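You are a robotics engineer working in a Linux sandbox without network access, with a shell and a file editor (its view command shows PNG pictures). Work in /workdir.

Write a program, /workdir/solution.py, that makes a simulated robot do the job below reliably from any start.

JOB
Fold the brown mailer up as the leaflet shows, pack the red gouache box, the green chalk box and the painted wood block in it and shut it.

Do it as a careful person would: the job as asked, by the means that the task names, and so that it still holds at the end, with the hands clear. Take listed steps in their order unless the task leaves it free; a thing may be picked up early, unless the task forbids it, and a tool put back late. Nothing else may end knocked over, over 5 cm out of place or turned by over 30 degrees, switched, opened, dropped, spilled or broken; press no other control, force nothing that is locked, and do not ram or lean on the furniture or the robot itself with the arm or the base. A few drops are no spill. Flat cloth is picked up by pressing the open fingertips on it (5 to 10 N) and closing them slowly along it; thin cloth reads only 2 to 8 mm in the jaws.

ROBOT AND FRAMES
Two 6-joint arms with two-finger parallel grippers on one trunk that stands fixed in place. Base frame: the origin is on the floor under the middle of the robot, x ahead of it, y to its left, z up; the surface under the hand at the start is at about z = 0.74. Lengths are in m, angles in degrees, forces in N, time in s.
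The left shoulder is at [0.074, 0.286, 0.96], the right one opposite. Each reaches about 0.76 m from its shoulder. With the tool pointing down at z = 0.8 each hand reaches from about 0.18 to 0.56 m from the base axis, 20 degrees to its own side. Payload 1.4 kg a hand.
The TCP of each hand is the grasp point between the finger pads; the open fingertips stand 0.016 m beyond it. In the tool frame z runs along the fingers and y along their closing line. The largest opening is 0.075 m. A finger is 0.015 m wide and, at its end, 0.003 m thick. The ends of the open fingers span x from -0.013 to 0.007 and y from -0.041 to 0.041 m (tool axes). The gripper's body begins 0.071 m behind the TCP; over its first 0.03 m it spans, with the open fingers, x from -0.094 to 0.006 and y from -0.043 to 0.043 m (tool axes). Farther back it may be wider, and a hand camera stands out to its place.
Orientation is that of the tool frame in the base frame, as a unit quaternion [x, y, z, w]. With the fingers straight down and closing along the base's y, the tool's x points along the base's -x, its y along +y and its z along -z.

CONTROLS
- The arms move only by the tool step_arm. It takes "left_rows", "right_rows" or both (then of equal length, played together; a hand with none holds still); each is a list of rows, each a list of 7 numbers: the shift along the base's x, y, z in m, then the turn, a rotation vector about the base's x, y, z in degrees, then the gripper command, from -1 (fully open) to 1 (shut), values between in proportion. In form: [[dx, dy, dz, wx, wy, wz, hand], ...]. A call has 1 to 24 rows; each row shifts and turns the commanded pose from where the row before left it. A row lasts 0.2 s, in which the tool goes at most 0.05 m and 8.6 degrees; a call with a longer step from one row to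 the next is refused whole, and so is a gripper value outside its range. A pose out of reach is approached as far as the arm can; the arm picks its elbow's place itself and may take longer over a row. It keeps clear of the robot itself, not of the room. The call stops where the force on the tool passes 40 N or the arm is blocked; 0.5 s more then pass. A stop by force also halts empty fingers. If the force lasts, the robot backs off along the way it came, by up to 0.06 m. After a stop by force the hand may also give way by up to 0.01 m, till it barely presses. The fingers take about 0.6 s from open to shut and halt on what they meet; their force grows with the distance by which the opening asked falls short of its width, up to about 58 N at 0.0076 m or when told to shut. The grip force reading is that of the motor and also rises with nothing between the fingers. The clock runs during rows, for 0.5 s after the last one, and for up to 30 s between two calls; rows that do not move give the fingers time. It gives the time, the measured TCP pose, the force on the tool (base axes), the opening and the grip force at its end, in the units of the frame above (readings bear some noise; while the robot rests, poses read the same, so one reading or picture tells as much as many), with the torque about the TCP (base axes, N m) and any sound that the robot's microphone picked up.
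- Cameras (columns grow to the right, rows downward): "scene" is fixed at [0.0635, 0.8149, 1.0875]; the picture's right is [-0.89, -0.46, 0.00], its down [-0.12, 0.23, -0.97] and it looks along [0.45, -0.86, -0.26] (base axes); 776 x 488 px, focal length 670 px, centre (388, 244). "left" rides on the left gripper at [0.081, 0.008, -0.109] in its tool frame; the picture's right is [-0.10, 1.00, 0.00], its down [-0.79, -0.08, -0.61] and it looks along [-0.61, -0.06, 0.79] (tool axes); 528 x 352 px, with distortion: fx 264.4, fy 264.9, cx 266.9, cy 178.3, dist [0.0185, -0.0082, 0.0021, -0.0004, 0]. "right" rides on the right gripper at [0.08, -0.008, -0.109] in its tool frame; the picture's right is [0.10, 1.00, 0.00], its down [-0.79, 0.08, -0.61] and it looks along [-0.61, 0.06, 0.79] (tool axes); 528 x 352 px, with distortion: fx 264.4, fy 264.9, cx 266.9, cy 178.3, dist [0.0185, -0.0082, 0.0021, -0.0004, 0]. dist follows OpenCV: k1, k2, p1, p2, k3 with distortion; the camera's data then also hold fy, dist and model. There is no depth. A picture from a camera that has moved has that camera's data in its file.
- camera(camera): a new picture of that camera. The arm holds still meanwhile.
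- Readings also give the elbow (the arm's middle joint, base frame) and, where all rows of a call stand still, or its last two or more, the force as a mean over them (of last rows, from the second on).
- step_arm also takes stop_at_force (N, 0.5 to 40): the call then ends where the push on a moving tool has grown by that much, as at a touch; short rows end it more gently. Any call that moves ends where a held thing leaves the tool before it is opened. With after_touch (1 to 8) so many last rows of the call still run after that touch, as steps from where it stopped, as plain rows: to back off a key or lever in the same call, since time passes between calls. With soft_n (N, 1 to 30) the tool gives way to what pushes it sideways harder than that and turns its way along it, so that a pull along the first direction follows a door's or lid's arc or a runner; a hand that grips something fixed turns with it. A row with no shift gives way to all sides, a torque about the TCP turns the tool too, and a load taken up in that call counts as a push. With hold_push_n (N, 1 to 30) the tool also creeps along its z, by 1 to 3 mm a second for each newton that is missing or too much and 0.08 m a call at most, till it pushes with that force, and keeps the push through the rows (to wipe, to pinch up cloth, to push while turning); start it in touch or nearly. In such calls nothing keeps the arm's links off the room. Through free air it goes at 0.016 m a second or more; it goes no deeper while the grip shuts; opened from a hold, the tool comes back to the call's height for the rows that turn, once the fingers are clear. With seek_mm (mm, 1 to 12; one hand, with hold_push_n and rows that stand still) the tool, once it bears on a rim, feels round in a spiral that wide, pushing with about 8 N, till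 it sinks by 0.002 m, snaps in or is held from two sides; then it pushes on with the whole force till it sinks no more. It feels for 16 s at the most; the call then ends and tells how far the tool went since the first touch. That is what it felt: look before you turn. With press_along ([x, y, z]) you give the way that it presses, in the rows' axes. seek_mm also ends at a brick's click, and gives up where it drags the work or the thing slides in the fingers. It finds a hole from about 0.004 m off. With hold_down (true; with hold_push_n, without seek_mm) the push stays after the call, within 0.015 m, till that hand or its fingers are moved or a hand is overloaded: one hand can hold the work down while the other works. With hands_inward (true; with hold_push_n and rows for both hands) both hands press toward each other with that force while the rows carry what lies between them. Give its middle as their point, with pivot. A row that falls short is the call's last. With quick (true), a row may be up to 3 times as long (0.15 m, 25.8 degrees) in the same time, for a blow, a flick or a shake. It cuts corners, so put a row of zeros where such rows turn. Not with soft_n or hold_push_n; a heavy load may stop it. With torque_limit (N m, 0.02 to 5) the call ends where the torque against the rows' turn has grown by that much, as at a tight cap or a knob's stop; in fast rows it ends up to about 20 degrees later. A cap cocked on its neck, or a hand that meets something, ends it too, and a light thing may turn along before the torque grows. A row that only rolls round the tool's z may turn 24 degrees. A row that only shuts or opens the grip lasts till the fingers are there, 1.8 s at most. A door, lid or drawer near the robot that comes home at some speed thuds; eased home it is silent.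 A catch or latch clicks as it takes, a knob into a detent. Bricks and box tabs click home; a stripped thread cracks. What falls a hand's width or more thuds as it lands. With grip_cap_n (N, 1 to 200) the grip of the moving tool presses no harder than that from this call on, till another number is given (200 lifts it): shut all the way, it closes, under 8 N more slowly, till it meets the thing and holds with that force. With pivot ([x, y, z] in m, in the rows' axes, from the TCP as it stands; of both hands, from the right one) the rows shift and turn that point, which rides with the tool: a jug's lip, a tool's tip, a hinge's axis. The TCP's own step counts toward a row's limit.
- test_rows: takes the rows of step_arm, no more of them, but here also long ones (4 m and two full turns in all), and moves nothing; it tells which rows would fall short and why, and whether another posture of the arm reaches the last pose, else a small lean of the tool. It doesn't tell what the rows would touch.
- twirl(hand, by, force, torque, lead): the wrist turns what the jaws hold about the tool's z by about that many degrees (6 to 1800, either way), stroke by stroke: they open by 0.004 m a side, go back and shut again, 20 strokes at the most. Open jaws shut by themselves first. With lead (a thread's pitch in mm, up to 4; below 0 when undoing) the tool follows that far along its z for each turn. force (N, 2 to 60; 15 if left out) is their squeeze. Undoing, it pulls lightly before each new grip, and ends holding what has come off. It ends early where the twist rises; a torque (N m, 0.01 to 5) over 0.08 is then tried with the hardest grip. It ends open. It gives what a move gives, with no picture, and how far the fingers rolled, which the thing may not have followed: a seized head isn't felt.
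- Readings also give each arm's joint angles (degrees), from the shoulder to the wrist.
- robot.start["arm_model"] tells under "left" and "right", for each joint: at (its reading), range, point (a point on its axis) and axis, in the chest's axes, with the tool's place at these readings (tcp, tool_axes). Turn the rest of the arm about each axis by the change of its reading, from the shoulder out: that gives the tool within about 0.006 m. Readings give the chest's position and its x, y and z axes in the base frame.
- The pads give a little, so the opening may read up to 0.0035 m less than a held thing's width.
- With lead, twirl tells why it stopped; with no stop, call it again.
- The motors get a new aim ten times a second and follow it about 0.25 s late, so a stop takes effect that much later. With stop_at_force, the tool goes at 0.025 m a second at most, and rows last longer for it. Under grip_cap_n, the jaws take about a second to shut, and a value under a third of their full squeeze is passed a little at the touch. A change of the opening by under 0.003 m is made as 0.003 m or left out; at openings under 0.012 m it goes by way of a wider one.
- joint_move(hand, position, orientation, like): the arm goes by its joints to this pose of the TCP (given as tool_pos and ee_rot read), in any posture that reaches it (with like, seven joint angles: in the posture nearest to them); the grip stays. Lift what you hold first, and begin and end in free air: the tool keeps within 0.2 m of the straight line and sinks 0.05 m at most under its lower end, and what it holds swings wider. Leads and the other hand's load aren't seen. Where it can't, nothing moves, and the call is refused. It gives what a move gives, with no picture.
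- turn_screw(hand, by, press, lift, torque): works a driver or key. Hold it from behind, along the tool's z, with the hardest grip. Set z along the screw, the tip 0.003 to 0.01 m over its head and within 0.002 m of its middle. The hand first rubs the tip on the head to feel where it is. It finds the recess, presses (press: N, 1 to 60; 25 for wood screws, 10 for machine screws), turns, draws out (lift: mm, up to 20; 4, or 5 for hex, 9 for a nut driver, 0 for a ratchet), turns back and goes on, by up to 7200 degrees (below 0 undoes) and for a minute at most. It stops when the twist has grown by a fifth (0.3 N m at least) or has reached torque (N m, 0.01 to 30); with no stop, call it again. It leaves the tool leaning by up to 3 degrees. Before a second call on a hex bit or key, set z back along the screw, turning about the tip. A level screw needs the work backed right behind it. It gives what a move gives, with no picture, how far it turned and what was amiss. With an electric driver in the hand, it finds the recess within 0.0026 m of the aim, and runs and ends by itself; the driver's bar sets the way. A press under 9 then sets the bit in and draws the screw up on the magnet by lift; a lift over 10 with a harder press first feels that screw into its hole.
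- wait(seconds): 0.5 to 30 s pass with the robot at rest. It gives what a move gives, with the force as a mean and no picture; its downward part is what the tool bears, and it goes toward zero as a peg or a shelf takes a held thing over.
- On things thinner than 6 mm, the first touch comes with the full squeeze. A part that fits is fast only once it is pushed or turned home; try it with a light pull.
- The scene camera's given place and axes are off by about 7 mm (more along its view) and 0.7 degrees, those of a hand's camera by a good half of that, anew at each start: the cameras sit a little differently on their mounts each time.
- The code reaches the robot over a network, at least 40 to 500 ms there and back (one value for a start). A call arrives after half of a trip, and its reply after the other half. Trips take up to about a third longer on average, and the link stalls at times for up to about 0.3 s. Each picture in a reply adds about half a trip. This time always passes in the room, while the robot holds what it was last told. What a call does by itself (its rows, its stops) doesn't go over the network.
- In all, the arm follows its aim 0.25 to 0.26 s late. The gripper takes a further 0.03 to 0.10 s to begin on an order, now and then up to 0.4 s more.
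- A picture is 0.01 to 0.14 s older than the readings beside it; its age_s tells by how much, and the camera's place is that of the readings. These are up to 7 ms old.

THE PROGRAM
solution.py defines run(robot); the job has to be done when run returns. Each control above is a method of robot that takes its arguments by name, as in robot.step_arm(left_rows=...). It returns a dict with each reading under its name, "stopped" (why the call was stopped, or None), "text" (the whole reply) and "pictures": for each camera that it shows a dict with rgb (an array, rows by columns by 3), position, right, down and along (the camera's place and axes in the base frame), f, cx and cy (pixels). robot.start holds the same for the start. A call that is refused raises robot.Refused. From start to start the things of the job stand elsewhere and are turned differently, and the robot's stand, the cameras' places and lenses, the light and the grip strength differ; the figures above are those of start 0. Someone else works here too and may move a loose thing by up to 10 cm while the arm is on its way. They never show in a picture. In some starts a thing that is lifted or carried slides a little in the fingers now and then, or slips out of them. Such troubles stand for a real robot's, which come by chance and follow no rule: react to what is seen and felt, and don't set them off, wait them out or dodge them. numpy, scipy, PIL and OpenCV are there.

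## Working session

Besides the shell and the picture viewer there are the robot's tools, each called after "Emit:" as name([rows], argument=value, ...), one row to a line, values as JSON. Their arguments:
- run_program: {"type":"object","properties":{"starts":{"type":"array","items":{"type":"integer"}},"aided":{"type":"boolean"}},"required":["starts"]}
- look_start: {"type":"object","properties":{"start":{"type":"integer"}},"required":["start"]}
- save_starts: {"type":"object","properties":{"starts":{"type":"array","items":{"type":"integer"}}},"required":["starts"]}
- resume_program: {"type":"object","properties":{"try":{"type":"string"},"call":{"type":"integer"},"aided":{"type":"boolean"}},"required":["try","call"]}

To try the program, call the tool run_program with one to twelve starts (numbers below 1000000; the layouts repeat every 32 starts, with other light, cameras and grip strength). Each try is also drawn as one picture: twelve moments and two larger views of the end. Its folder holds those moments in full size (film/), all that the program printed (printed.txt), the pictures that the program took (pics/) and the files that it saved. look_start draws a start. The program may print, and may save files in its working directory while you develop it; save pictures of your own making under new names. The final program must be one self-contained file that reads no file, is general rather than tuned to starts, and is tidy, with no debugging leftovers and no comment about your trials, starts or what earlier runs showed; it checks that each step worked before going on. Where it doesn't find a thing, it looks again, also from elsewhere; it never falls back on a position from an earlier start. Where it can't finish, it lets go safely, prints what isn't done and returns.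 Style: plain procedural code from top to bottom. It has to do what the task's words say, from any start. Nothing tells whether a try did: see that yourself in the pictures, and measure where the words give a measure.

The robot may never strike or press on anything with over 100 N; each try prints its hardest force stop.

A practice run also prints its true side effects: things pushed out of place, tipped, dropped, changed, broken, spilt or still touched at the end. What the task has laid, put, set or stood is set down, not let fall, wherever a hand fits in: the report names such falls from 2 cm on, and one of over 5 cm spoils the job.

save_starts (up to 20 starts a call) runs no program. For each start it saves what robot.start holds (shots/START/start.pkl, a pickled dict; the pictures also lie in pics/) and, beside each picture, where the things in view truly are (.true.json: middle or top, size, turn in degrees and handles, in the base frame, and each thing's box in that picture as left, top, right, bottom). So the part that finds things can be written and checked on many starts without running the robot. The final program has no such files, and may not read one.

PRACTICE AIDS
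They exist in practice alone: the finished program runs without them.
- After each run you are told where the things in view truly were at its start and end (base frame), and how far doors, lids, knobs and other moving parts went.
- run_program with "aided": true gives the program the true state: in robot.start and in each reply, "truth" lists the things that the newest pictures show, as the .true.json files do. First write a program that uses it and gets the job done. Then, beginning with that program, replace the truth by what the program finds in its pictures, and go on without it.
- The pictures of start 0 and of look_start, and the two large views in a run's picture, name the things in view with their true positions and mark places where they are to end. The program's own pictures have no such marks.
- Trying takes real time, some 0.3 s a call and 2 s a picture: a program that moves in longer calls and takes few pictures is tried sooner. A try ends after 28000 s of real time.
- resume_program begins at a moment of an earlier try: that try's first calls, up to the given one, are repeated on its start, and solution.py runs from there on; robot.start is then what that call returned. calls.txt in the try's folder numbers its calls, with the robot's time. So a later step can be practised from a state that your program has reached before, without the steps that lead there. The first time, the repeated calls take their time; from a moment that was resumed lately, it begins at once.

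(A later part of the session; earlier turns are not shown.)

```bash
cd /workdir && cat vision.py
```

```text
import cv2
from scipy.ndimage import map_coordinates
from scipy.optimize import least_squares
from motion import *

CARD = 3.0
BACKLASH = np.array([0.15, 0.07, 0, 0.1, 0.1, 0.15])
FINGER = np.array([(6.5, 6.5, -9), (6.5, 3.0, 16), (6.5, 0.5, 16), (-5, 0.5, 16), (-19, 1.1, 4)])
MAP_CORNER, MAP_CELL, MAP_SIZE = np.array([0.0, -700]), 3.0, (300, 500)


def mirrored(half):
    return half + [(-u, v) for u, v in half[::-1]]


def mailer_panels():
    """name: parent, a point of the crease, its axis, outline. In the flat blank u runs along the front wall and v towards the lid."""
    panels = {'base': (None, (0, 0), (1, 0), mirrored([(90.7, -56.5), (90.7, 56.5)])),
              'front': ('base', (0, -56.5), (-1, 0), mirrored([(88.5, -125.2), (88.5, -56.5)])),
              'back': ('base', (0, 56.5), (1, 0), mirrored([(88.5, 56.5), (88.5, 125.7)])),
              'lid': ('back', (0, 125.7), (1, 0), mirrored([(81, 125.7), (81, 235.3)])),
              'tuck': ('lid', (0, 235.3), (1, 0), mirrored([(77, 235.3), (77, 277), (74.5, 288), (66, 296), (55, 299)]))}
    ear = [(87.4, 60), (141, 61), (141, 107), (118, 121), (87.4, 123)]
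    for side in (1, -1):
        for name, parent, crease, outline in [
                ('front ear', 'front', 87.4, [(u, -v) for u, v in ear]), ('back ear', 'back', 87.4, ear),
                ('outer', 'base', 90.7, [(90.7, -57.7), (159.8, -57.7), (159.8, 57.7), (90.7, 57.7)]),
                ('top', ('outer', side), 159.8, [(159.8, -57.7), (166.7, -53.5), (166.7, 53.5), (159.8, 57.7)]),
                ('inner', ('top', side), 166.7, [(166.7, -53.5), (235, -50.6), (235, -40), (237.5, -38), (237.5, -20), (235, -18),
                                                 (235, 18), (237.5, 20), (237.5, 38), (235, 40), (235, 50.6), (166.7, 53.5)]),
                ('wing', 'lid', 79.7, [(79.7, 128), (99.5, 132.7), (109, 138.3), (118.3, 146.2), (130.4, 159.3), (142, 175.5), (142, 208), (79.7, 230)])]:
            panels[name, side] = (parent, (side * crease, 0), (0, -side), [(side * u, v) for u, v in outline])
    return panels


def along_edges(corners, spacing, shortest=0):
    points, directions = [], []
    for a, b in zip(corners, corners[1:]):
        length = np.linalg.norm(b - a)
        if length > shortest:
            count = max(1, int(length / spacing))
            points += [a + (b - a) * (i + 0.5) / count for i in range(count)]
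            directions += [(b - a) / length] * count
    return np.array(points), np.array(directions)


def panel_edges():
    """For points along all panel edges: the panel's number, the point, the edge's direction and the way out of the panel."""
    parts = []
    for i, corners in enumerate(CORNERS):
        points, directions = along_edges(np.vstack([corners, corners[:1]]), 5, shortest=10)
        outward = np.cross(directions, [0, 0, 1])
        outward *= np.sign(((points - corners.mean(0)) * outward).sum())
        parts.append((np.full(len(points), i), points, directions, outward))
    return [np.concatenate(part) for part in zip(*parts)]


PANELS = mailer_panels()
CORNERS = [np.c_[outline, np.zeros(len(outline))] for *_, outline in PANELS.values()]
EDGES = panel_edges()


def panel_frames(pose, folds):
    """Rotations and shifts that take each panel from the flat blank to its place in the room."""
    frames = {None: (rot_z(pose[2]), np.array([pose[0], pose[1], TABLE + CARD / 2]))}
    for name, (parent, point, axis, _) in PANELS.items():
        rot, shift = frames[parent]
        folded = rot @ turn_matrix(np.multiply([*axis, 0], folds[name])) if folds.get(name) else rot
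        frames[name] = folded, shift + (rot - folded) @ [*point, 0]
    return [np.array(part[1:]) for part in zip(*frames.values())]


def placed(frames, panel, points):
    return np.einsum('nij,nj->ni', frames[0][panel], points) + frames[1][panel]


def given_camera(shot):
    return 1000 * np.array(shot['position']), turn_matrix(turn_vector(np.array([shot['right'], shot['down'], shot['along']]).T))


def start_arm(hand):
    pos, rot = read_pose(hand)
    eye, axes = given_camera(state['reply']['pictures'][HANDS[hand]])
    mount = rot.T @ (eye - pos), rot.T @ axes
    state[hand] = dict(offsets=np.zeros(6), shift=np.zeros(3), mount=mount, given_mount=mount)
    start_from_readings(hand)


def picture_from(hand, shot):
    arm = state[hand]
    eye, axes = given_camera(shot)
    rot = axes @ arm['given_mount'][1].T
    joints = inverse(hand, eye - rot @ arm['given_mount'][0], rot)[0] - BACKLASH * arm['heading']
    rgb = cv2.GaussianBlur(shot['rgb'].astype(np.float32), (0, 0), 0.7)
    warmth = (rgb[..., 0] - rgb[..., 1]) / (rgb.sum(2) + 20)
    blueness = (rgb[..., 2] - rgb[..., 1]) / (rgb.sum(2) + 20)
    if 'table_colour' not in arm:
        lit = rgb.mean(2) > 70
        green = lit & (warmth + blueness < np.percentile((warmth + blueness)[lit], 8) + 0.04)
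        arm['table_colour'] = np.median(warmth[green]), np.median(blueness[green])
    return dict(hand=hand, joints=joints, gap=read_gap(hand), rgb=rgb,
                warmth=(warmth - arm['table_colour'][0]) / 0.105, blueness=(blueness - arm['table_colour'][1]) / 0.105,
                lens=(shot['f'], shot.get('fy', shot['f']), shot['cx'], shot['cy'], *shot.get('dist', [0] * 5)))


def take_picture(hand):
    return picture_from(hand, state['robot'].camera(camera=HANDS[hand])['pictures'][HANDS[hand]])


def mounted(mount, change):
    return mount[0] + change[3:6], turn_matrix(change[:3]) @ mount[1]


def camera_of(picture, arm=None):
    arm = arm or state[picture['hand']]
    pos, rot = forward(picture['hand'], picture['joints'] + arm['offsets'])
    return pos + arm['shift'] + rot @ arm['mount'][0], rot @ arm['mount'][1], picture['lens']


def project(camera, points):
    pos, axes, (fx, fy, cx, cy, k1, k2, p1, p2, _) = camera
    local = (points - pos) @ axes
    depth = np.maximum(local[..., 2], 1)
    x, y = local[..., 0] / depth, local[..., 1] / depth
    r = np.minimum(x * x + y * y, 2.5)
    bend = 1 + k1 * r + k2 * r * r
    x, y = x * bend + 2 * p1 * x * y + p2 * (r + 2 * x * x), y * bend + p1 * (r + 2 * y * y) + 2 * p2 * x * y
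    return np.stack([fx * x + cx, fy * y + cy], -1)


def sample(image, pixels):
    return map_coordinates(image, [pixels[..., 1], pixels[..., 0]], order=1, cval=np.nan)


def across(camera, points, directions, outward):
    """Pixels of points on edges, and there the picture's unit normals to the edges."""
    pixels = project(camera, points)
    normals = (project(camera, points + directions) - pixels)[:, ::-1] * [1, -1]
    normals /= np.linalg.norm(normals, axis=1, keepdims=True) + 1e-9
    return pixels, normals * np.sign(((project(camera, points + outward) - pixels) * normals).sum(1, keepdims=True))


def profiles(image, pixels, normals, reach):
    return sample(image, pixels[:, None] + np.arange(-reach - 3, reach + 3.1, 0.5)[:, None] * normals[:, None])


def steepest(values, allowed, reach):
    """Place and height of the steepest allowed rise in each profile."""
    rise = np.nan_to_num(values[:, 8:-4] - values[:, 4:-8])
    best = (rise * allowed).argmax(1).clip(1, rise.shape[1] - 2)
    rows = np.arange(len(best))
    a, b, c = rise[rows, best - 1], rise[rows, best], rise[rows, best + 1]
    return (best + np.clip((c - a) / (2 * (2 * b - a - c) + 1e-9), -1, 1)) / 2 - reach, b * allowed[rows, best]


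def misses(camera, points, pixels, normals):
    return ((project(camera, points) - pixels) * normals).sum(1)


def find_finger_edges(picture, mount, reach):
    parts = []
    for side in (1, -1):
        points, directions = along_edges((FINGER + [0, picture['gap'] / 2, 0]) * [1, side, 1], 2.5)
        parts.append((points, directions, (points - [0, side * (picture['gap'] / 2 + 3), -15]) / 20))
    points, directions, outward = [np.vstack(part) for part in zip(*parts)]
    pixels, normals = across((*mount, picture['lens']), points, directions, outward)
    values = profiles(picture['rgb'].mean(2), pixels, normals, reach)
    shift, height = steepest(values, (values[:, :-12] < 85) & (values[:, 12:] > 1.6 * values[:, :-12]), reach)
    return points[height > 15], (pixels + shift[:, None] * normals)[height > 15], normals[height > 15]


def silhouette(camera, frames, shape):
    mask = np.zeros(shape, np.uint8)
    for corners, rot, shift in zip(CORNERS, *frames):
        slab = np.vstack([corners + [0, 0, CARD / 2], corners - [0, 0, CARD / 2]]) @ rot.T + shift
        cv2.fillConvexPoly(mask, cv2.convexHull(np.int32(8 * project(camera, slab).clip(-3000, 3000))), 1, shift=3)
    return mask


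def find_outline(picture, camera, frames, reach):
    """Where the mailer's outline really stands out against the table: panel, point on it, pixel, normal."""
    panel, points, directions, outward = EDGES
    turned = (frames[0], 0 * frames[1])
    directions, outward = placed(turned, panel, directions), placed(turned, panel, outward)
    middle = placed(frames, panel, points)
    pixels, normals = across(camera, middle, directions, outward)
    face = np.sign(((project(camera, middle + frames[0][panel, :, 2]) - pixels) * normals).sum(1))
    points = points + np.outer(face, [0, 0, CARD / 2])
    pixels = project(camera, placed(frames, panel, points))
    covered = silhouette(camera, frames, picture['warmth'].shape).astype(np.float32)
    clear = sample(covered, pixels + 2.5 * normals) + sample(covered, pixels + 5 * normals) < 0.1
    values = -profiles(picture['warmth'], pixels[clear], normals[clear], reach)
    shift, height = steepest(values, (values[:, :-12] < -0.65) & (values[:, 12:] > -0.35), reach)
    found = np.flatnonzero(clear)[height > 0.3]
    return panel[found], points[found], pixels[found] + shift[height > 0.3, None] * normals[found], normals[found]


def map_points(up=0):
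    cells = np.moveaxis(np.indices(MAP_SIZE), 0, -1) * MAP_CELL + MAP_CORNER
    return np.dstack([cells, np.full(MAP_SIZE, TABLE + up)])


def map_mask(polygons):
    mask = np.zeros(MAP_SIZE, np.uint8)
    for corners in polygons:
        cv2.fillPoly(mask, [np.int32(8 * (corners[:, :2] - MAP_CORNER)[:, ::-1] / MAP_CELL)], 1, shift=3)
    return mask


def footprint(pose, folds={}):
    return map_mask([corners @ rot.T + shift for corners, rot, shift in zip(CORNERS, *panel_frames(pose, folds))])


def search_blank(picture):
    """Best match of the flat blank in one picture: score (1 is perfect) and pose."""
    pixels = project(camera_of(picture), map_points())
    warmth, light = sample(picture['warmth'], pixels), sample(picture['rgb'].mean(2), pixels)
    seen = np.float32(1.0 * ((abs(warmth - 1) < 0.45) & (light > 55)) - ((warmth < 0.3) & (light > 55)))
    half, middle, best = 110, np.array(MAP_SIZE) // 2, (-1, None)
    seen = np.pad(seen, half)
    for yaw in range(-180, 180, 4):
        inside = footprint([*(MAP_CORNER + middle * MAP_CELL), yaw])[middle[0] - half:middle[0] + half + 1, middle[1] - half:middle[1] + half + 1]
        inner, rim = inside - cv2.erode(inside, np.ones((17, 17))), cv2.dilate(inside, np.ones((17, 17))) - inside
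        template = np.float32(inner / inner.sum() + inside / inside.sum() - 2.0 * rim / rim.sum()) / 4
        _, score, _, (j, i) = cv2.minMaxLoc(cv2.matchTemplate(seen, template, cv2.TM_CCORR))
        if score > best[0]:
            best = score, np.array([*(MAP_CORNER + MAP_CELL * np.array([i, j])), yaw])
    return best


def calibrate(views, pose):
    """Fits both arms' joint offsets and places, their cameras' mounts and the blank's pose. views: a picture and a first guess of the pose in it."""
    def arms_of(x):
        return {hand: dict(offsets=own[:6], shift=own[12:], mount=mounted(state[hand]['given_mount'], own[6:12]))
                for hand, own in zip(HANDS, np.split(x[3:], 2))}

    def residuals(x):
        frames, arms, parts = panel_frames(x[:3], {}), arms_of(x), [x[3:] / np.tile(np.repeat([3, 3.5, 0.3, 3.5, 8], 3), 2)]
        for picture, (panel, points, *found), fingers in zip(pictures, outlines, finger_edges):
            arm = arms[picture['hand']]
            parts.append(0.3 * misses(camera_of(picture, arm), placed(frames, panel, points), *found))
            parts.append(0.5 * misses((*arm['mount'], picture['lens']), *fingers))
        for picture in pictures[-2:]:
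            arm = arms[picture['hand']]
            parts.append((forward(picture['hand'], picture['joints'] + arm['offsets'])[0] + arm['shift'] - forward(picture['hand'], picture['joints'])[0]) / 8)
        return np.concatenate(parts)

    x = np.r_[pose, np.zeros(30)]
    for reach, count in [(14, 2), (9, 2), (16, None), (9, None), (5, None), (3, None)]:
        pictures, arms = [picture for picture, _ in views[:count]], arms_of(x)
        outlines = [find_outline(picture, camera_of(picture, arms[picture['hand']]), panel_frames(guess if reach == 14 else x[:3], {}), reach)
                    for picture, guess in views[:count]]
        finger_edges = [find_finger_edges(picture, arms[picture['hand']]['mount'], reach) for picture in pictures]
        x = least_squares(residuals, x, loss='soft_l1', f_scale=max(reach / 8, 0.6), ftol=1e-4, x_scale='jac').x
    for hand, arm in arms_of(x).items():
        state[hand].update(arm)
    frames = panel_frames(x[:3], {})
    return x, [misses(camera_of(picture), placed(frames, panel, points), *found) for picture, (panel, points, *found) in zip(pictures, outlines)]


def fit_mailer(pictures, pose, folds, loose={}, reaches=(16, 9, 5, 3), doubt=(15, 15, 5)):
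    """Refines the pose and the loose creases (name: doubt in degrees). Also gives the number of outline points that agree."""
    first = np.r_[pose, [folds.get(name, 0) for name in loose]]
    cameras = [camera_of(picture) for picture in pictures]
    frames_of = lambda x: panel_frames(x[:3], {**folds, **dict(zip(loose, x[3:]))})

    def residuals(x):
        frames = frames_of(x)
        errors = [0.3 * misses(camera, placed(frames, panel, points), *found) for camera, (panel, points, *found) in zip(cameras, outlines)]
        return np.concatenate([(x - first) / np.r_[doubt, list(loose.values())], *errors])

    x = first
    for reach in reaches:
        outlines = [find_outline(picture, camera, frames_of(x), reach) for picture, camera in zip(pictures, cameras)]
        fit = least_squares(residuals, x, loss='soft_l1', f_scale=max(reach / 16, 0.4), ftol=1e-4)
        x = fit.x
    return x[:3], {**folds, **dict(zip(loose, x[3:]))}, int((abs(fit.fun[len(x):]) < 0.75).sum())


def table_seen(pictures):
    """Map of the places at which some picture shows the bare table."""
    seen = np.zeros(MAP_SIZE, bool)
    for picture in pictures:
        bare = (abs(picture['warmth']) < 0.4) & (abs(picture['blueness']) < 0.3) & (picture['rgb'].mean(2) > 45)
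        seen |= sample(np.float32(bare), project(camera_of(picture), map_points())) > 0.9
    return seen
```

```bash
cd /workdir && cat devrun.py dry.py t3.py t4.py t5.py last sheet.py; cat sim.py
```

```text
"""dev wrapper for the real simulator (and the stand-in)"""
import os,time,pickle,traceback,numpy as np
np.set_printoptions(precision=1,suppress=True,linewidth=200)
import steps
from steps import *
SH={'front wall':'F','back wall':'B','lid':'Lid','tuck flap':'T','left ':'l','right ':'r','front ear':'fe','back ear':'be','outer wall':'O','wall top':'t','inner wall':'I','lid wing':'W'}
def short(n):
    n=n[13:]
    for a,b in SH.items():
        if n==a or (a not in('lid',) and a in n): n=n.replace(a,b)
    return n
def truth(): return state['reply'].get('truth') or []
def true_of(name):
    for t in truth():
        if t['name']==name: return np.array([t['centre'][0]*1000,t['centre'][1]*1000,t['yaw']])
def box_truth(): return true_of('brown mailer')
def true_folds():
    o={}
    for t in truth():
        n=t['name'][13:]
        if 'now' in t and t['name'].startswith('brown mailer '):
            s=1 if n.startswith('right') else -1 if n.startswith('left') else 0; n=n.split(' ',1)[1] if s else n
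            n={'front wall':'front','back wall':'back','tuck flap':'tuck','outer wall':'outer','wall top':'top','inner wall':'inner','lid wing':'wing'}.get(n,n); o[(n,s) if s else n]=t['now']
    return o
LAST={}
def note(tag,hand=None):
    o='%3d %3.0f %-6s'%(state['robot'].ncalls,state['reply']['time'],tag); Rb=rot_z(wrap(state['box'][2],90)) if 'box' in state else np.eye(3); I=lambda v:'('+','.join('%d'%round(x) for x in v)+')'
    for h in ([hand] if hand in(1,-1) else list(HANDS) if hand==2 else []):
        p,R=read_tip(h); a=state[h]['aim']; m=np.array([1,h,1])
        o+=' %s e%s w%.0f F%s g%.0f'%(HANDS[h][0],I((p-a['at'])@Rb*m),np.linalg.norm(turn_vector(R@a['rot'].T)),I(reading(h,'contact_force')@Rb*m),read_gap(h))
    for t in truth():
        if 'now' in t and abs(t['now']-LAST.get(t['name'],0))>1.5: o+=' %s=%d'%(short(t['name']),round(t['now'])); LAST[t['name']]=t['now']
    b=box_truth()
    if b is not None and 'box' in state:
        d=b-state['box']; d[2]=wrap(d[2])
        if np.abs(d-LAST.get('box',0)).max()>1: o+=' box'+I(d); LAST['box']=d
    for t in truth():
        if t['name']=='brown mailer' and t.get('tilt'): o+=' tilt%d'%t['tilt']
    if state.get('margin',99)<6: o+=' margin%d'%state['margin']
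    state['margin']=99; r=state['robot']
    o+=' '.join(getattr(r,'heard',[])); r.heard=[]
    if type(r).__name__=='Sim':
        if getattr(r,'clear',999)<45: o+=' CLEAR%d'%r.clear
        r.clear=999; t=r.touch; r.touch={}; g={}
        for (a,b),f in t.items():
            if f>.3 and (hand not in(1,-1) or a.startswith(HANDS[hand]) or 'finger' not in a or b not in('base',)):
                k=a[0]+a.split()[-1].replace('finger','f').split('.')[0]+'|'+(short(' '*13+b) if 'finger' not in b else b); g[k]=max(g.get(k,0),f)
        o+='  {'+' '.join('%s %.0f'%x for x in g.items())+'}'
    print(o,flush=True)
steps.note=note
class Proxy:
    def __init__(s,r,n): s.r=r; s.ncalls=n; s.heard=[]; s.Refused=r.Refused; s.start=r.start
    def call(s,name,**kw):
        o=getattr(s.r,name)(**kw); s.ncalls+=1
        s.heard+=[' ['+l[:70]+']' for l in o['text'].split('\n') if 'sound' in l.lower() or 'heard' in l or 'microphone' in l]; return o
    def step_arm(s,**k): return s.call('step_arm',**k)
    def camera(s,**k): return s.call('camera',**k)
    def wait(s,**k): return s.call('wait',**k)
    def joint_move(s,**k): return s.call('joint_move',**k)
def begin(robot,resume=None):
    state.clear(); LAST.clear()
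    if resume:
        n,st=pickle.load(open('/workdir/runs/%s/%s.pkl'%resume,'rb')); state.update(st,robot=Proxy(robot,n))
        for h in HANDS: state[h]['aim'].setdefault('contact',np.zeros(3))
        if 'truth' in robot.start: state['reply']['truth']=robot.start['truth']
    else:
        state.update(robot=robot if type(robot).__name__=='Sim' else Proxy(robot,0),reply=robot.start)
        for h in HANDS:
            if robot.start['pictures']: start_arm(h)
            else: state[h]=dict(offsets=np.zeros(6),shift=np.zeros(3)); start_from_readings(h)
def mark(name):
    pickle.dump((state['robot'].ncalls,{k:v for k,v in state.items() if k!='robot'}),open(name+'.pkl','wb')); print('MARK',name,'call',state['robot'].ncalls,'real %.0f'%(time.time()-T0[0]))
T0=[0]
def guarded(robot,f,resume=None):
    T0[0]=time.time(); begin(robot,resume)
    try: f()
    except Exception: print(traceback.format_exc()[-900:]); mark('failed')
    finally: print('\n'*3000)
def snap(hand=None):
    return state['robot'].camera(camera=HANDS.get(hand,'scene'))
# stand-in
def local(s,exact=True):
    begin(s)
    if exact:
        for h in HANDS: state[h]['offsets']=s.off[HANDS[h]].copy(); start_from_readings(h)
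        state['box']=box_truth()
def save(name):
    s=state['robot']; pickle.dump((s.snapshot(),s.vis,{k:v for k,v in state.items() if k!='robot'}),open('/workdir/states/'+name,'wb'))
def load(name):
    from sim import Sim
    snap,vis,st=pickle.load(open('/workdir/states/'+name,'rb')); s=Sim.__new__(Sim); s.__dict__.update(snap); s.vis=vis; s.film=[]; s.hook=None; s.filmdt=None
    state.clear(); state.update(st,robot=s); return s
FAR=[(.33,-.45,0),(.5,-.45,0),(.45,.52,0)]
def look(loose,name=None,**kw):
    pics=look_at_box(loose,**kw); T=true_folds(); note('look')
    print('      agree',state['agree'],' '.join('%s %.0f/%s'%(k if isinstance(k,str) else k[0]+'%+d'%k[1],state['folds'][k],'%.0f'%T[k] if k in T else '?') for k in loose))
    if name: pickle.dump((pics,T,box_truth(),{k:v for k,v in state.items() if k not in('robot','dev')}),open(name+'.pics','wb'))
def known():
    state['folds'].update(true_folds())
def preset(folds,box=(.4,0,-90),**kw):
    """stand-in with creases already set: name -> (largest angle, angle now)"""
    from sim import Sim
    import mujoco
    s=Sim(15,mailer=box,items=kw.pop('items',FAR),render=kw.pop('render',False),**kw)
    for h in HANDS: pass
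    local(s); move_both({h:[key(h,-40,230,150,20,20)] for h in HANDS})
    for n,(mx,now) in folds.items():
        for c in [c for c in s.cr if c==n or c.split(' ',1)[-1]==n]:
            i=s.cr.index(c); s.amax[i]=np.radians(mx); s.d.qpos[s.ca[i]]=np.radians(now); s.rest[i]=max(np.radians(now*.84),.57*np.radians(mx)-.15); s.anchor[i]=np.radians(now)+.02
    mujoco.mj_forward(s.m,s.d); pause(.5); state['box']=box_truth(); state['folds']=true_folds(); note('preset'); return s
WALLS={'front wall':(160,89),'back wall':(162,90),'tuck flap':(70,10)}
EARS=dict(WALLS,**{'front ear':(160,85),'back ear':(145,82)})
def full(tag='full',cams=(None,1,-1)):
    T={}
    for c in cams:
        for t in snap(c).get('truth') or []: T[t['name']]=t
    state['reply']['truth']=list(T.values()); LAST.clear(); note(tag)
"""run solution.py on the stand-in through the same wrapper"""
import sys,os,runpy,io,contextlib; sys.path.insert(0,'/workdir')
from sim import Sim
class W:
    def __init__(s,r): s.r=r
    def __getattr__(s,n): return getattr(s.r,n)
os.makedirs('/tmp/dry',exist_ok=True); os.chdir('/tmp/dry'); b=io.StringIO()
with contextlib.redirect_stdout(b): runpy.run_path('/workdir/solution.py')['run'](W(Sim(int(sys.argv[1]),err=1)))
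print(b.getvalue().strip())
from devrun import *
s=preset(dict(EARS,**{'front wall':(135,79),'back wall':(135,80),'tuck flap':(30,8)})); s.record(.5); t0=s.t
try:
    pinch_ears(-1); lift_side(1); scoop_side(1); roll_side(1); press_crest(1); leave_side(1)
    leave_side(-1); move(1,*hold_base(1)); note('hold',1)
    lift_side(-1); scoop_side(-1); roll_side(-1); press_crest(-1); leave_side(-1); move(1,*release_base(1)); note('end',1); save('box')
except Trouble as e: print(e)
from devrun import *
s=load('in'); s.record(.2); t1=s.t; roll_side(1); press_crest(1); leave_side(1)
s.sheet(name="v/f3.png",az=170,el=25,dist=.3,at=(.4,.08,.80),n=8,t0=t1+3,t1=s.t-2)
from devrun import *
def mg(x,y,out,up,lean,pitch,spin,gap=0):
    o=[]
    for h in HANDS:
        R=tool_axes(h,lean,pitch,spin); q,m=inverse(h,np.array([x,y+h*out,TABLE+up])-16*R[:,2],R); o.append(m)
        if h==-1 or y<0: qq=q
    return int(min(o))
for v in [(350,30,190,190,0,0,-55),(320,30,150,200,0,0,0),(380,30,260,180,0,0,-85),(340,30,200,190,0,0,70),(330,30,180,200,5,0,60)]: print(v,mg(*v))
for ahead,*v in [(-30, 120, 130, 35, 0, 0, 40), (20, 150, 130, 10, -5, -70, 0), (-40, 110, 110, 15, 15, -25, 20),(20, 110, 110, 45, -10, 20, 60), (-10, 150, 90, 15, -5, -40, 0)]:
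    print(v,[mg(x+ahead,y,*v) for x in(370,420) for y in(-30,90)])
#!/bin/bash
d=$(ls -d /workdir/runs/* | sort | tail -1); echo $d; grep -v '^\s*$' $d/printed.txt | cut -c1-${1:-260}
import sys,glob,cv2,numpy as np
d=sorted(glob.glob('/workdir/runs/*'))[-1] if len(sys.argv)<2 or sys.argv[1]=='-' else glob.glob('/workdir/runs/'+sys.argv[1]+'*')[0]
fs=[f for f in sorted(glob.glob(d+'/pics/*.png')) if '/000_' not in f]
if len(sys.argv)>2: fs=[f for f in fs if any(k in f.split('/')[-1] for k in sys.argv[2:])]
ims=[]
for f in fs:
    im=cv2.imread(f)
    im=cv2.resize(im,(528,352),interpolation=cv2.INTER_AREA) if im.shape[1]!=528 else im
    cv2.putText(im,f.split('/')[-1][:-4],(4,16),0,0.55,(0,255,255),2); ims.append(im)
n=min(3,len(ims))
while len(ims)%n: ims.append(0*ims[0])
cv2.imwrite('/workdir/v/s.png',np.vstack([np.hstack(ims[i:i+n]) for i in range(0,len(ims),n)]))
"""Home-made stand-in for the robot and the mailer, for designing motions."""
import numpy as np, mujoco, cv2, json, pickle, copy
from scipy.spatial import ConvexHull
from scipy.spatial.transform import Rotation as Rot
import guard
from dev import fk, ik, jac, Rz, R0
H=('left','right'); DT=0.001
def mirror(P): return [(-u,v) for u,v in P[::-1]]
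def rect(u0,u1,v0,v1): return [(u0,v0),(u1,v0),(u1,v1),(u0,v1)]
# name: parent, pivot(u,v), axis, outline, hinge length
PAN={'base':(None,(0,0),None,rect(-90.7,90.7,-56.5,56.5),0),
 'front wall':('base',(0,-56.5),(-1,0,0),rect(-87.4,87.4,-125,-56.5),175),
 'back wall':('base',(0,56.5),(1,0,0),rect(-87.4,87.4,56.5,125.7),175),
 'lid':('back wall',(0,125.7),(1,0,0),rect(-79.7,79.7,125.7,235.3),160),
 'tuck flap':('lid',(0,235.3),(1,0,0),[(-76,235.3),(76,235.3),(76,282),(71,294),(59,299),(-59,299),(-71,294),(-76,282)],152)}
for sd,s in(('right',1),('left',-1)):
    f=(lambda P:P) if s>0 else mirror; ax=(0,-s,0)
    ear=[(89.4,60),(139,60),(141.5,62),(141.5,107),(118,121.5),(89.4,122.5)]
    PAN[sd+' back ear']=('back wall',(87.4*s,91.7),ax,f(ear),63)
    PAN[sd+' front ear']=('front wall',(87.4*s,-91.7),ax,f([(u,-v) for u,v in ear[::-1]]),63)
    PAN[sd+' outer wall']=('base',(90.7*s,0),ax,f(rect(90.7,159.8,-57.5,57.5)),113)
    PAN[sd+' wall top']=(sd+' outer wall',(159.8*s,0),ax,f(rect(159.8,166.7,-52,52)),104)
    PAN[sd+' inner wall']=(sd+' wall top',(166.7*s,0),ax,f([(166.7,-52),(233,-51),(233,51),(166.7,52)]),104)
    PAN[sd+' lid wing']=('lid',(79.7*s,179),ax,f([(79.7,128),(100,131),(120,143),(135,160),(143,176),(143,208),(79.7,231)]),103)
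ITEMS={'red gouache box':((78,46,17),(150,30,40)),'green chalk box':((72,42,16),(15,80,55)),'painted wood block':((66,50,16),(150,195,215))}
def fpiece(levels,s):
    return np.array([(x,s*y,z) for z,x0,y0,y1 in levels for x in(x0,6) for y in(y0,y1)])/1000
FING=[[(16,-5,0,2.2),(0,-24,0,4.8),(-10,-34,0,6.5)],[(-10,-34,0,6.5),(-20,-44,.3,10),(-34,-64,1,17)],[(-34,-64,1,17),(-46,-97,2,22),(-55,-97,2,24)],[(-55,-50,2,24),(-70,-50,2,24)]]
def box(c,h): return np.array([(c[0]+a*h[0],c[1]+b*h[1],c[2]+d*h[2]) for a in(-1,1) for b in(-1,1) for d in(-1,1)],float)
def cyl(a,b,r,n=8):
    a=np.array(a,float);b=np.array(b,float);d=(b-a)/np.linalg.norm(b-a);e=np.cross(d,[.3,.5,.8]);e/=np.linalg.norm(e);f=np.cross(d,e)
    return np.array([p+r*(e*np.cos(t)+f*np.sin(t)) for p in(a,b) for t in np.arange(n)*2*np.pi/n])
def faces(V):
    h=ConvexHull(V); out={}
    for eq,s in zip(h.equations,h.simplices): out.setdefault(tuple(np.round(eq,4)),set()).update(s)
    F=[]
    for eq,ix in out.items():
        n=np.array(eq[:3]); P=V[list(ix)]; c=P.mean(0); e=P[0]-c; f=np.cross(n,e); F.append((n,P[np.argsort(np.arctan2((P-c)@f,(P-c)@e))]))
    return F
S=lambda x:' '.join('%.6g'%v for v in np.ravel(x))
CAMS={'left':([.081,.008,-.109],[[-.0995,.995,0],[-.7885,-.0789,-.6099],[-.6069,-.0607,.7925]]),'right':([.08,-.008,-.109],[[.0995,.995,0],[-.7885,.0789,-.6099],[-.6069,.0607,.7925]])}
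class Refused(Exception): pass
class Sim:
    Refused=Refused
    def __init__(s,start=15,mailer=None,err=0,seed=0,mu=1.0,kc=.48,keep=0.6,edge=None,items=None,aided=True,render=True,fric=1.0):
        rng=s.rng=np.random.default_rng(seed); st=pickle.load(open(f'/workdir/shots/{start}/start.pkl','rb')); T={}
        for c in('scene','left','right'):
            for t in json.load(open(f'/workdir/shots/{start}/pics/000_{c}.true.json'))['things']: T[t['name']]=t
        mx,my,yaw=mailer or (*T['brown mailer']['centre'][:2],T['brown mailer']['yaw'])
        for n,(x,y,w) in zip(ITEMS,items or []): T[n]=dict(centre=[x,y],yaw=w)
        s.edge=edge or EDGE.get(start,mx-0.19); s.keep=keep; s.kc=kc; s.aided=aided; s.render=render; s.vis=[]; A=[]
        def geom(body,V,col,fr=0.5,mass=None,ct=1,ca=1,pr=0,name=''):
            n=len(A); A.append(f'<mesh name="m{n}" vertex="{S(V)}"/>'); s.vis.append((body,faces(np.array(V)),col,np.array(V)))
            return f'<geom name="{name}#{n}" type="mesh" mesh="m{n}" friction="{fr} .005 .0001" priority="{pr}" contype="{ct}" conaffinity="{ca}" mass="{mass or 0}"/>'
        W=f'<geom name="table" type="box" pos="{s.edge+.5} 0 .69" size=".5 .9 .05" friction=".6 .005 .0001" priority="1"/>'; s.vis.append(('world',faces(box((s.edge+.5,0,.72),(.5,.9,.02))),(133,149,138),None))
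        W+=geom('world',box((.045,0,.8615),(.105,.5,.0315)),(55,55,60),name='platform')
        lx=s.edge+.5; W+=geom('world',np.array([(lx+a,y,z) for y in(-.2,.2) for a,z in((0,.74),(.004,.74),(.17,1.02),(.174,1.02))]),(235,235,228),name='leaflet')
        I=lambda m,p=(0,0,0),i=1e-3:f'<inertial pos="{S(p)}" mass="{m}" diaginertia="{i} {i} {i}"/>'
        s.fr={}
        for h in H:
            g=1 if h=='right' else -1; ct=2 if g>0 else 4; kw=dict(ct=ct,ca=7-ct)
            fl=np.radians([.3,1.45,1.0,1.7,1.5,1.8])*[80,80,80,10,10,10]*fric*(1+err*rng.uniform(-.2,.2,6)); s.fr[h]=fl
            J=lambda j,ax:f'<joint name="{h}{j}" axis="{S(ax)}" armature="{.032 if j<3 else .003}" damping="{5 if j<3 else 1.2}" frictionloss="{fl[j]}" solreffriction=".004 1" solimpfriction=".99 .999 .001" stiffness="{80 if j<3 else 10}" ref="{90 if j in(2,4) else 0}"/>'
            B=lambda n,p:f'<body name="{h}{n}" pos="{S(p)}" gravcomp="1">'
            W+=B(0,(.06,-.3*g,.96))+J(0,(0,0,g))+I(.3)+geom(h+'0',cyl((0,0,-.065),(0,0,.03),.04),(50,50,52),ct=0,ca=0)
            W+=B(1,(.02,0,0))+J(1,(0,1,0))+I(1.47,(0,0,.13),.01)+geom(h+'1',cyl((0,0,0),(0,0,.28),.035),(215,215,215),name=h+' upper',ct=0,ca=0)
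            W+=B(2,(0,0,.264))+J(2,(0,1,0))+I(.98,(.12,0,.05),.006)+geom(h+'2',cyl((0,0,.05),(.245,0,.06),.032),(215,215,215),name=h+' fore',**kw)
            W+=B(3,(.245,0,.06))+J(3,(0,1,0))+I(.47,(.05,0,.04))+geom(h+'3',cyl((0,-.035,0),(0,.035,0),.032),(50,50,52),name=h+' wrist',**kw)+geom(h+'3',cyl((.074,0,.03),(.074,0,.095),.031),(50,50,52),name=h+' motor',**kw)
            W+=B(4,(.074,0,0))+J(4,(0,0,-g))+I(.4,(.01,0,0))+geom(h+'4',cyl((-.025,0,0),(.04,0,0),.029),(50,50,52),name=h+' wrist',**kw)
            W+=B(5,(0,0,0))+J(5,(g,0,0))+I(.55,(.07,0,0))
            t=h+'tool'; W+=f'<body name="{t}" pos=".1663 0 -.044" xyaxes="0 0 -1 0 1 0" gravcomp="1">'
            W+=geom(t,box((-.044,0,-.078),(.05,.043,.007)),(50,50,52),name=h+' body',**kw)+geom(t,cyl((-.044,0,-.085),(-.044,0,-.128),.029),(50,50,52),name=h+' body',**kw)+geom(t,box((-.083,0,-.097),(.01,.012,.013)),(50,50,52),name=h+' body',**kw)
            n0=len(s.vis); W+=geom(t,cyl((-.02,0,-.122),(.08,-.008*g,-.122),.005,4),(50,50,52),name=h+' stalk',**kw)+geom(t,box((.089,-.008*g,-.12),(.014,.014,.014)),(50,50,52),name=h+' camera',**kw)
            s.__dict__.setdefault('own',{})[h]=(n0,n0+1)
            for k in(1,-1):
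                W+=f'<body name="{h}f{k}" gravcomp="1"><joint name="{h}f{k}" type="slide" axis="0 {k} 0" armature=".3" damping="150"/>'+I(.07,(-.03,0,-.04),1e-4)+''.join(geom(f'{h}f{k}',fpiece(L,k),(45,45,48),fr=mu,pr=1,name=f'{h} finger{k}.{i}',**kw) for i,L in enumerate(FING))+'</body>'
            W+='</body>'*7
        def panel(n):
            par,pv,ax,P,L=PAN[n]; P=np.array(P,float); V=np.array([(*(p-pv),z) for p in P for z in(-1.5,1.5)])/1000; m=ConvexHull(P).volume*.6e-6
            if par: o=f'<body name="{n}" gravcomp=".8" pos="{S((np.array(pv)-PAN[par][1])/1000)} 0"><joint name="{n}" axis="{S(ax)}" stiffness="{kc*L/1000}" damping="{L*2e-5}" armature="4e-5" frictionloss=".01" solreffriction=".004 1" solimpfriction=".9999 .9999 .001" range="{-2 if n=='lid' else -140} 178"/>'
            else: o=f'<body name="base" pos="{mx} {my} .7415" euler="0 0 {yaw}"><freejoint/>'
            return o+geom(n,V,(195,160,118),fr=.7,mass=m,name=n)+''.join(panel(c) for c in PAN if PAN[c][0]==n)+'</body>'
        W+=panel('base')
        for n,(sz,col) in ITEMS.items():
            t=T[n]; W+=f'<body name="{n}" pos="{S(t["centre"][:2])} {.74+sz[2]/2000}" euler="0 0 {t["yaw"]}"><freejoint/>'+geom(n,box((0,0,0),np.array(sz)/2000),col,mass=.05,name=n)+'</body>'
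        X=''.join(f'<exclude body1="{a}" body2="{b}"/>' for sd in H for a,b in[(sd+' outer wall',sd+' inner wall'),('back wall',sd+' lid wing'),(sd+' back ear',sd+' lid wing'),(sd+' back ear','lid'),(sd+' back ear',sd+' front ear')])
        E=''.join(f'<joint joint1="{h}f1" joint2="{h}f-1" solref=".003 1" solimp=".99 .999 .001"/>' for h in H)
        s.m=m=mujoco.MjModel.from_xml_string(f'<mujoco><option timestep="{DT}" integrator="implicitfast" cone="elliptic" impratio="20" noslip_iterations="2"><flag multiccd="enable"/></option><default><geom solref=".003 1" solimp=".97 .995 .0005"/></default><asset>{"".join(A)}</asset><worldbody>{W}</worldbody><contact>{X}</contact><equality>{E}</equality></mujoco>')
        s.d=d=mujoco.MjData(m); s.qa={h:[m.joint(f'{h}{j}').qposadr[0] for j in range(6)] for h in H}
        s.fa={h:[(m.joint(f'{h}f{k}').qposadr[0],m.joint(f'{h}f{k}').dofadr[0]) for k in(1,-1)] for h in H}
        s.cr=[n for n in PAN if n!='base']; s.ca=np.array([m.joint(n).qposadr[0] for n in s.cr]); s.cd=np.array([m.joint(n).dofadr[0] for n in s.cr]); s.cj=np.array([m.joint(n).id for n in s.cr])
        s.off={}; s.mount={}; s.cmd={}; s.g={}; s.gs={}; s.qc={}
        for h in H:
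            s.cmd[h]=(np.array(st[h+'_tool_pos']),Rot.from_quat(st[h+'_ee_rot']).as_matrix()); q=ik(h,*s.cmd[h])[0]; s.qc[h]=q
            o=rng.normal(0,2.3,6)*[.6,.5,.7,1.2,1,1.2]; J=jac(h,ik(h,np.array([.36,.1 if h=='left' else -.1,.78]),np.diag([-1.,1,-1]))[0])[:3,:3]; Jf=jac(h,ik(h,np.array([.36,.1 if h=='left' else -.1,.78]),np.diag([-1.,1,-1]))[0])[:3]
            o[:3]-=np.degrees(np.linalg.solve(J,Jf@np.radians(o)-rng.normal(0,.003,3))); s.off[h]=o*err
            s.mount[h]=(err*rng.normal(0,.0023,3),Rot.from_rotvec(err*rng.normal(0,.25,3),degrees=True).as_matrix())
            d.qpos[s.qa[h]]=m.qpos_spring[s.qa[h]]=np.radians(q+s.off[h]); s.g[h]=-1; s.gs[h]=.075
            for a,_ in s.fa[h]: d.qpos[a]=.0375
        s.scene={k:v for k,v in st['pictures']['scene'].items() if k!='rgb'}; s.mount['scene']=(err*rng.normal(0,.004,3),Rot.from_rotvec(err*rng.normal(0,.4,3),degrees=True).as_matrix())
        s.lock={h:False for h in H}; s.sounds=[]; s.t=0; s.queue=[]; s.film=[]; s.filmdt=None; s.touch={}; s.peak=0; s.cap={h:58 for h in H}; s.F={h:np.zeros(3) for h in H}; s.ncalls=0; s.amin=np.zeros(len(s.cr)); s.amax=np.zeros(len(s.cr)); s.hook=None
        s.gname=[m.geom(i).name.split('#')[0] for i in range(m.ngeom)]
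        mujoco.mj_forward(m,d); s.run(.1); s.t=0; s.start=s.reply(); s.start['pictures']={c:s.picture(c) for c in('scene',)+H} if render else {}
    def ang(s): return dict(zip(s.cr,np.degrees(s.d.qpos[s.ca])))
    def run(s,T,target=None):
        m,d=s.m,s.d; n=int(round(T/.005)); q0=dict(s.qc); f6=np.zeros(6)
        for i in range(n):
            if target: s.qc={h:q0[h]+(target[h]-q0[h])*(i+1)/n for h in H}
            s.queue.append((dict(s.qc),dict(s.g))); qc,g=s.queue[0] if len(s.queue)<30 else s.queue.pop(0)
            for h in H:
                m.qpos_spring[s.qa[h]]=np.radians(qc[h]+s.off[h]); want=.0375*(1-g[h]) if g[h]<1 else -.008
                s.gs[h]+=np.clip(want-s.gs[h],-.000625,.000625); gap=sum(d.qpos[a] for a,_ in s.fa[h])
                f=np.clip(7600*(s.gs[h]-gap),-s.cap[h],58)+(20000*-gap if gap<0 else 0)
                for _,a in s.fa[h]: d.qfrc_applied[a]=f
            th=d.qpos[s.ca]; r=getattr(s,'rest',0*th); s.amin=np.minimum(s.amin,th); s.amax=np.maximum(s.amax,th); y=np.radians(13); mx=np.maximum(s.amax,-s.amin)
            sg=np.sign(th); A=np.abs(th); r=r*sg; slow=np.maximum(0,s.keep/.6*.57*A-.12); fast=np.maximum(0,s.keep/.6*.49*A-.11)
            r=np.where((slow>r)&(A>y),r+(slow-r)*.005/3.5,r); r=np.where(A>y,np.maximum(r,fast),r)*sg
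            back=np.radians(31); r=np.where(r>0,np.minimum(r,np.maximum(th+back,0)),np.maximum(r,np.minimum(th-back,0))); m.qpos_spring[s.ca]=r
            M=s.kc*np.array([PAN[c][4]*(1.35 if 'top' in c else 1) for c in s.cr])/1000
            k=.84*M*np.interp(mx,[.5,1.2],[1.12,1])/np.maximum(.28,.531*mx+.147); s.rest=r; kf=.16*M/.02
            s.anchor=np.clip(getattr(s,'anchor',th),th-.02,th+.02); m.jnt_stiffness[s.cj]=k+kf; m.qpos_spring[s.ca]=(k*r+kf*s.anchor)/(k+kf); m.dof_frictionloss[s.cd]=0
            for h in H:
                i0,i1,i2=[s.cr.index(h+x) for x in(' outer wall',' wall top',' inner wall')]; a=th[[i0,i1,i2]]
                tip=-69.1*np.cos(a[0])-6.9*np.cos(a[0]+a[1])-67*np.cos(a.sum()); z=69.1*np.sin(a[0])+6.9*np.sin(a[0]+a[1])+67*np.sin(a.sum())
                if not s.lock[h] and a.sum()>4.3 and tip<10.5 and z<5 and a[1]>1.25:
                    s.lock[h]=True; s.sounds.append('click')
                if s.lock[h]: m.qpos_spring[s.ca[[i0,i1,i2]]]=np.pi/2; m.jnt_stiffness[s.cj[[i0,i1,i2]]]=3; m.dof_damping[s.cd[[i0,i1,i2]]]=.02
            mujoco.mj_step(m,d,5); s.t+=.005
            if i%4==0:
                F={h:np.zeros(3) for h in H}
                for k in range(d.ncon):
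                    c=d.contact[k]; a,b=s.gname[c.geom1],s.gname[c.geom2]
                    ra,rb=[x.split()[-1].startswith(('finger','body','camera','stalk','wrist','motor','fore')) for x in(a,b)]
                    if ra or rb or 'leaflet' in(a,b) or 'platform' in(a,b):
                        mujoco.mj_contactForce(m,d,k,f6); f=c.frame.reshape(3,3).T@f6[:3]
                        if ra: F[a.split()[0]]-=f
                        if rb: F[b.split()[0]]+=f
                        key=(a,b) if ra else (b,a); s.touch[key]=max(s.touch.get(key,0),f6[0])
                s.F=F; s.peak=max(s.peak,*[np.linalg.norm(f) for f in F.values()])
            if s.filmdt and s.t>=len(s.film)*s.filmdt+s.film0: s.film.append((s.t,d.xpos.copy(),d.xmat.copy(),s.ang()))
    def record(s,dt): s.film=[]; s.filmdt=dt; s.film0=s.t
    def q(s,h): return np.degrees(s.d.qpos[s.qa[h]])-s.off[h]
    def gap(s,h): return max(0,sum(s.d.qpos[a] for a,_ in s.fa[h]))
    def truth(s):
        out=[]
        for n,b in[('brown mailer','base')]+[(n,n) for n in ITEMS]:
            b=s.d.body(b); R=b.xmat.reshape(3,3); out.append(dict(name=n,centre=b.xpos.tolist(),yaw=round(float(np.degrees(np.arctan2(R[1,0],R[0,0]))),1),tilt=round(float(np.degrees(np.arccos(min(1,R[2,2]))))),size=list(np.array(ITEMS.get(n,[(181,113,3)])[0])/1000)))
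        return out+[dict(name='brown mailer '+n,now=round(float(a),1)) for n,a in s.ang().items()]
    def reply(s,stopped=None,note=''):
        r=dict(stopped=stopped,time=round(s.t,1),pictures={},text='time: %.1f'%s.t+note+(''.join('\nsound: '+x for x in s.sounds))); s.sounds=[]
        for h in H:
            q=s.q(h); p,R=fk(h,q); r.update({h+'_tool_pos':np.round(p,4).tolist(),h+'_ee_rot':np.round(Rot.from_matrix(R).as_quat(),3).tolist(),h+'_contact_force':np.round(s.F[h],1).tolist(),h+'_finger_gap':round(s.gap(h),4),h+'_gripper_force':round(max(0,-s.d.qfrc_applied[s.fa[h][0][1]]),1),h+'_joint angles':np.round(np.insert(q,2,0),1).tolist()})
        if s.aided: r['truth']=s.truth()
        s.ncalls+=1
        if s.hook: s.hook(s)
        return r
    def step_arm(s,left_rows=None,right_rows=None,grip_cap_n=None,stop_at_force=None):
        rows={h:v for h,v in zip(H,(left_rows,right_rows)) if v}; n=len(next(iter(rows.values()))); assert 1<=n<=24 and all(len(v)==n for v in rows.values())
        for h,v in rows.items():
            if grip_cap_n: s.cap[h]=min(58,grip_cap_n)
            for x in v:
                if np.linalg.norm(x[:3])>.05 or np.linalg.norm(x[3:6])>8.6 or abs(x[6])>1: raise Refused('row too long')
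        s.run(.1); note=''
        for i in range(n):
            tg=dict(s.qc)
            for h,v in rows.items():
                x=v[i]; c=(s.cmd[h][0]+x[:3],Rot.from_rotvec(x[3:6],degrees=True).as_matrix()@s.cmd[h][1]); q,mg=ik(h,*c)
                if mg<0: note+=f'\n{h} hand out of reach, approached as far as the arm can: row {i+1} {q}'; continue
                s.cmd[h]=c; tg[h]=q; s.g[h]=x[6]
            s.clear=min(getattr(s,'clear',999),guard.clearance(*[(1000*s.cmd[h][0],s.cmd[h][1]) for h in H]))
            s.run(.2,tg)
            if note: break
        s.run(.5); return s.reply(note=note)
    def wait(s,seconds): s.run(seconds); return s.reply()
    def camera(s,camera):
        s.run(.1); r=dict(stopped=None,text='taken',pictures={camera:s.picture(camera) if s.render else None}); s.ncalls+=1
        if s.aided: r['truth']=s.truth()
        return r
    def picture(s,c):
        dp,dR=s.mount[c]
        if c=='scene':
            cam=dict(s.scene); A=dR@np.array([cam['right'],cam['down'],cam['along']]).T; p=cam['position']+dp; size=(776,488); skip=()
        else:
            pc,Ac=map(np.array,CAMS[c]); p,R=fk(c,s.q(c)); A=R@Ac.T
            cam=dict(position=p+R@pc,right=A[:,0],down=A[:,1],along=A[:,2],f=264.4,fy=264.4,cx=266.9,cy=178.3,dist=np.zeros(5),age_s=.03)
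            p,R=fk(c,s.q(c)+s.off[c]); p=p+R@(pc+dp); A=R@dR@Ac.T; size=(528,352); skip=s.own[c]
        im=s.draw(p,A,cam['f']*2,(cam['cx']*2+.5,cam['cy']*2+.5),(size[0]*2,size[1]*2),skip=skip)
        im=cv2.GaussianBlur(cv2.resize(im,size,interpolation=cv2.INTER_AREA),(0,0),.6)+s.rng.normal(0,2.5,(size[1],size[0],3))
        cam['rgb']=np.clip(im,0,255).astype('u1'); return cam
    def draw(s,p,A,f,c,size,xs=None,skip=(),outline=False):
        xp,xm=xs or (s.d.xpos,s.d.xmat); im=np.full((size[1],size[0],3),(170,165,160),'f4'); Z=np.zeros((size[1],size[0]),'f4'); light=np.array([-.35,.45,.82])
        X=((np.arange(size[0])-c[0])/f).astype('f4'); Y=((np.arange(size[1])-c[1])/f).astype('f4')
        for k,(b,F,col,_) in enumerate(s.vis):
            if k in skip: continue
            i=s.m.body(b).id; R=xm[i].reshape(3,3); Rc=A.T@R; t=A.T@(xp[i]-p)
            for n,P in F:
                Q=P@Rc.T+t; nc=Rc@n; dd=nc@Q[0]
                if dd>-1e-6 or Q[:,2].max()<.02: continue
                if Q[:,2].min()<.02:
                    L=[]
                    for a,e in zip(Q,np.roll(Q,-1,0)):
                        if a[2]>=.02: L.append(a)
                        if (a[2]>=.02)!=(e[2]>=.02): L.append(a+(e-a)*(.02-a[2])/(e[2]-a[2]))
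                    Q=np.array(L)
                g=Q[:,:2]/Q[:,2:]*f+c; x0,y0=np.maximum(np.floor(g.min(0)).astype(int),0); x1,y1=np.minimum(np.ceil(g.max(0)).astype(int)+1,size)
                if x1<=x0 or y1<=y0: continue
                mk=np.zeros((y1-y0,x1-x0),'u1'); pts=np.round((g-(x0,y0))*16).astype('i4'); cv2.fillConvexPoly(mk,pts,1,shift=4)
                if outline: cv2.polylines(mk,[pts],True,2,shift=4)
                w=np.minimum((nc[0]*X[None,x0:x1]+nc[1]*Y[y0:y1,None]+nc[2])/dd,1/Q[:,2].min()); ok=(mk>0)&(w>Z[y0:y1,x0:x1]); Z[y0:y1,x0:x1][ok]=w[ok]
                sh=.55+.2*(R@n)[2]+.3*max(0,(R@n)@light); sh*=.45 if b in PAN and abs(n[2])<.5 else 1
                cc=np.array(col)*sh*(2.2 if outline and col[0]<60 and b not in ITEMS else 1)
                if outline and b.startswith('left') and b not in PAN: cc=cc*(.8,.9,1.35)
                im[y0:y1,x0:x1][ok]=cc
                if outline: im[y0:y1,x0:x1][ok&(mk==2)]=cc*.6
        return im
    def view(s,az=200,el=30,dist=.6,at=None,size=(400,320),xs=None):
        at=(xs[0] if xs else s.d.xpos)[s.m.body('base').id]+[0,0,.06] if at is None else np.array(at); a,e=np.radians([az,el]); z=-np.array([np.cos(a)*np.cos(e),np.sin(a)*np.cos(e),np.sin(e)]); x=np.cross(z,[0,0,1]); x/=np.linalg.norm(x)
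        return np.clip(s.draw(at-z*dist,np.c_[x,np.cross(z,x),z],size[0]*1.45,(size[0]/2,size[1]/2),size,xs,skip=(1,),outline=True),0,255).astype('u1')[...,::-1].copy()
    def sheet(s,name='v/f.png',n=12,cols=4,t0=None,t1=None,**kw):
        F=[f for f in s.film if (t0 is None or f[0]>=t0) and (t1 is None or f[0]<=t1)]; ims=[]
        for i in np.linspace(0,len(F)-1,n).round().astype(int):
            t,xp,xm,a=F[i]; im=s.view(xs=(xp,xm),**kw); cv2.putText(im,'%.1f'%t,(4,16),0,.55,(0,0,255),2); ims.append(im)
        cv2.imwrite('/workdir/'+name,np.vstack([np.hstack(ims[i:i+cols]) for i in range(0,n,cols)]))
    def touched(s,least=.05):
        t=s.touch; s.touch={}; p=s.peak; s.peak=0; return 'peak %.0f '%p+'; '.join(f'{a}|{b} {f:.1f}' for (a,b),f in t.items() if f>least)
    def snapshot(s): return copy.deepcopy({k:v for k,v in s.__dict__.items() if k not in('vis','film','hook')})
    def restore(s,snap): s.__dict__.update(copy.deepcopy(snap))
EDGE={0:.28,1:.25,4:.16,6:.15,9:.29,11:.14,13:.2,17:.19,20:.245,22:.3,27:.25,29:.12,15:.235}
```

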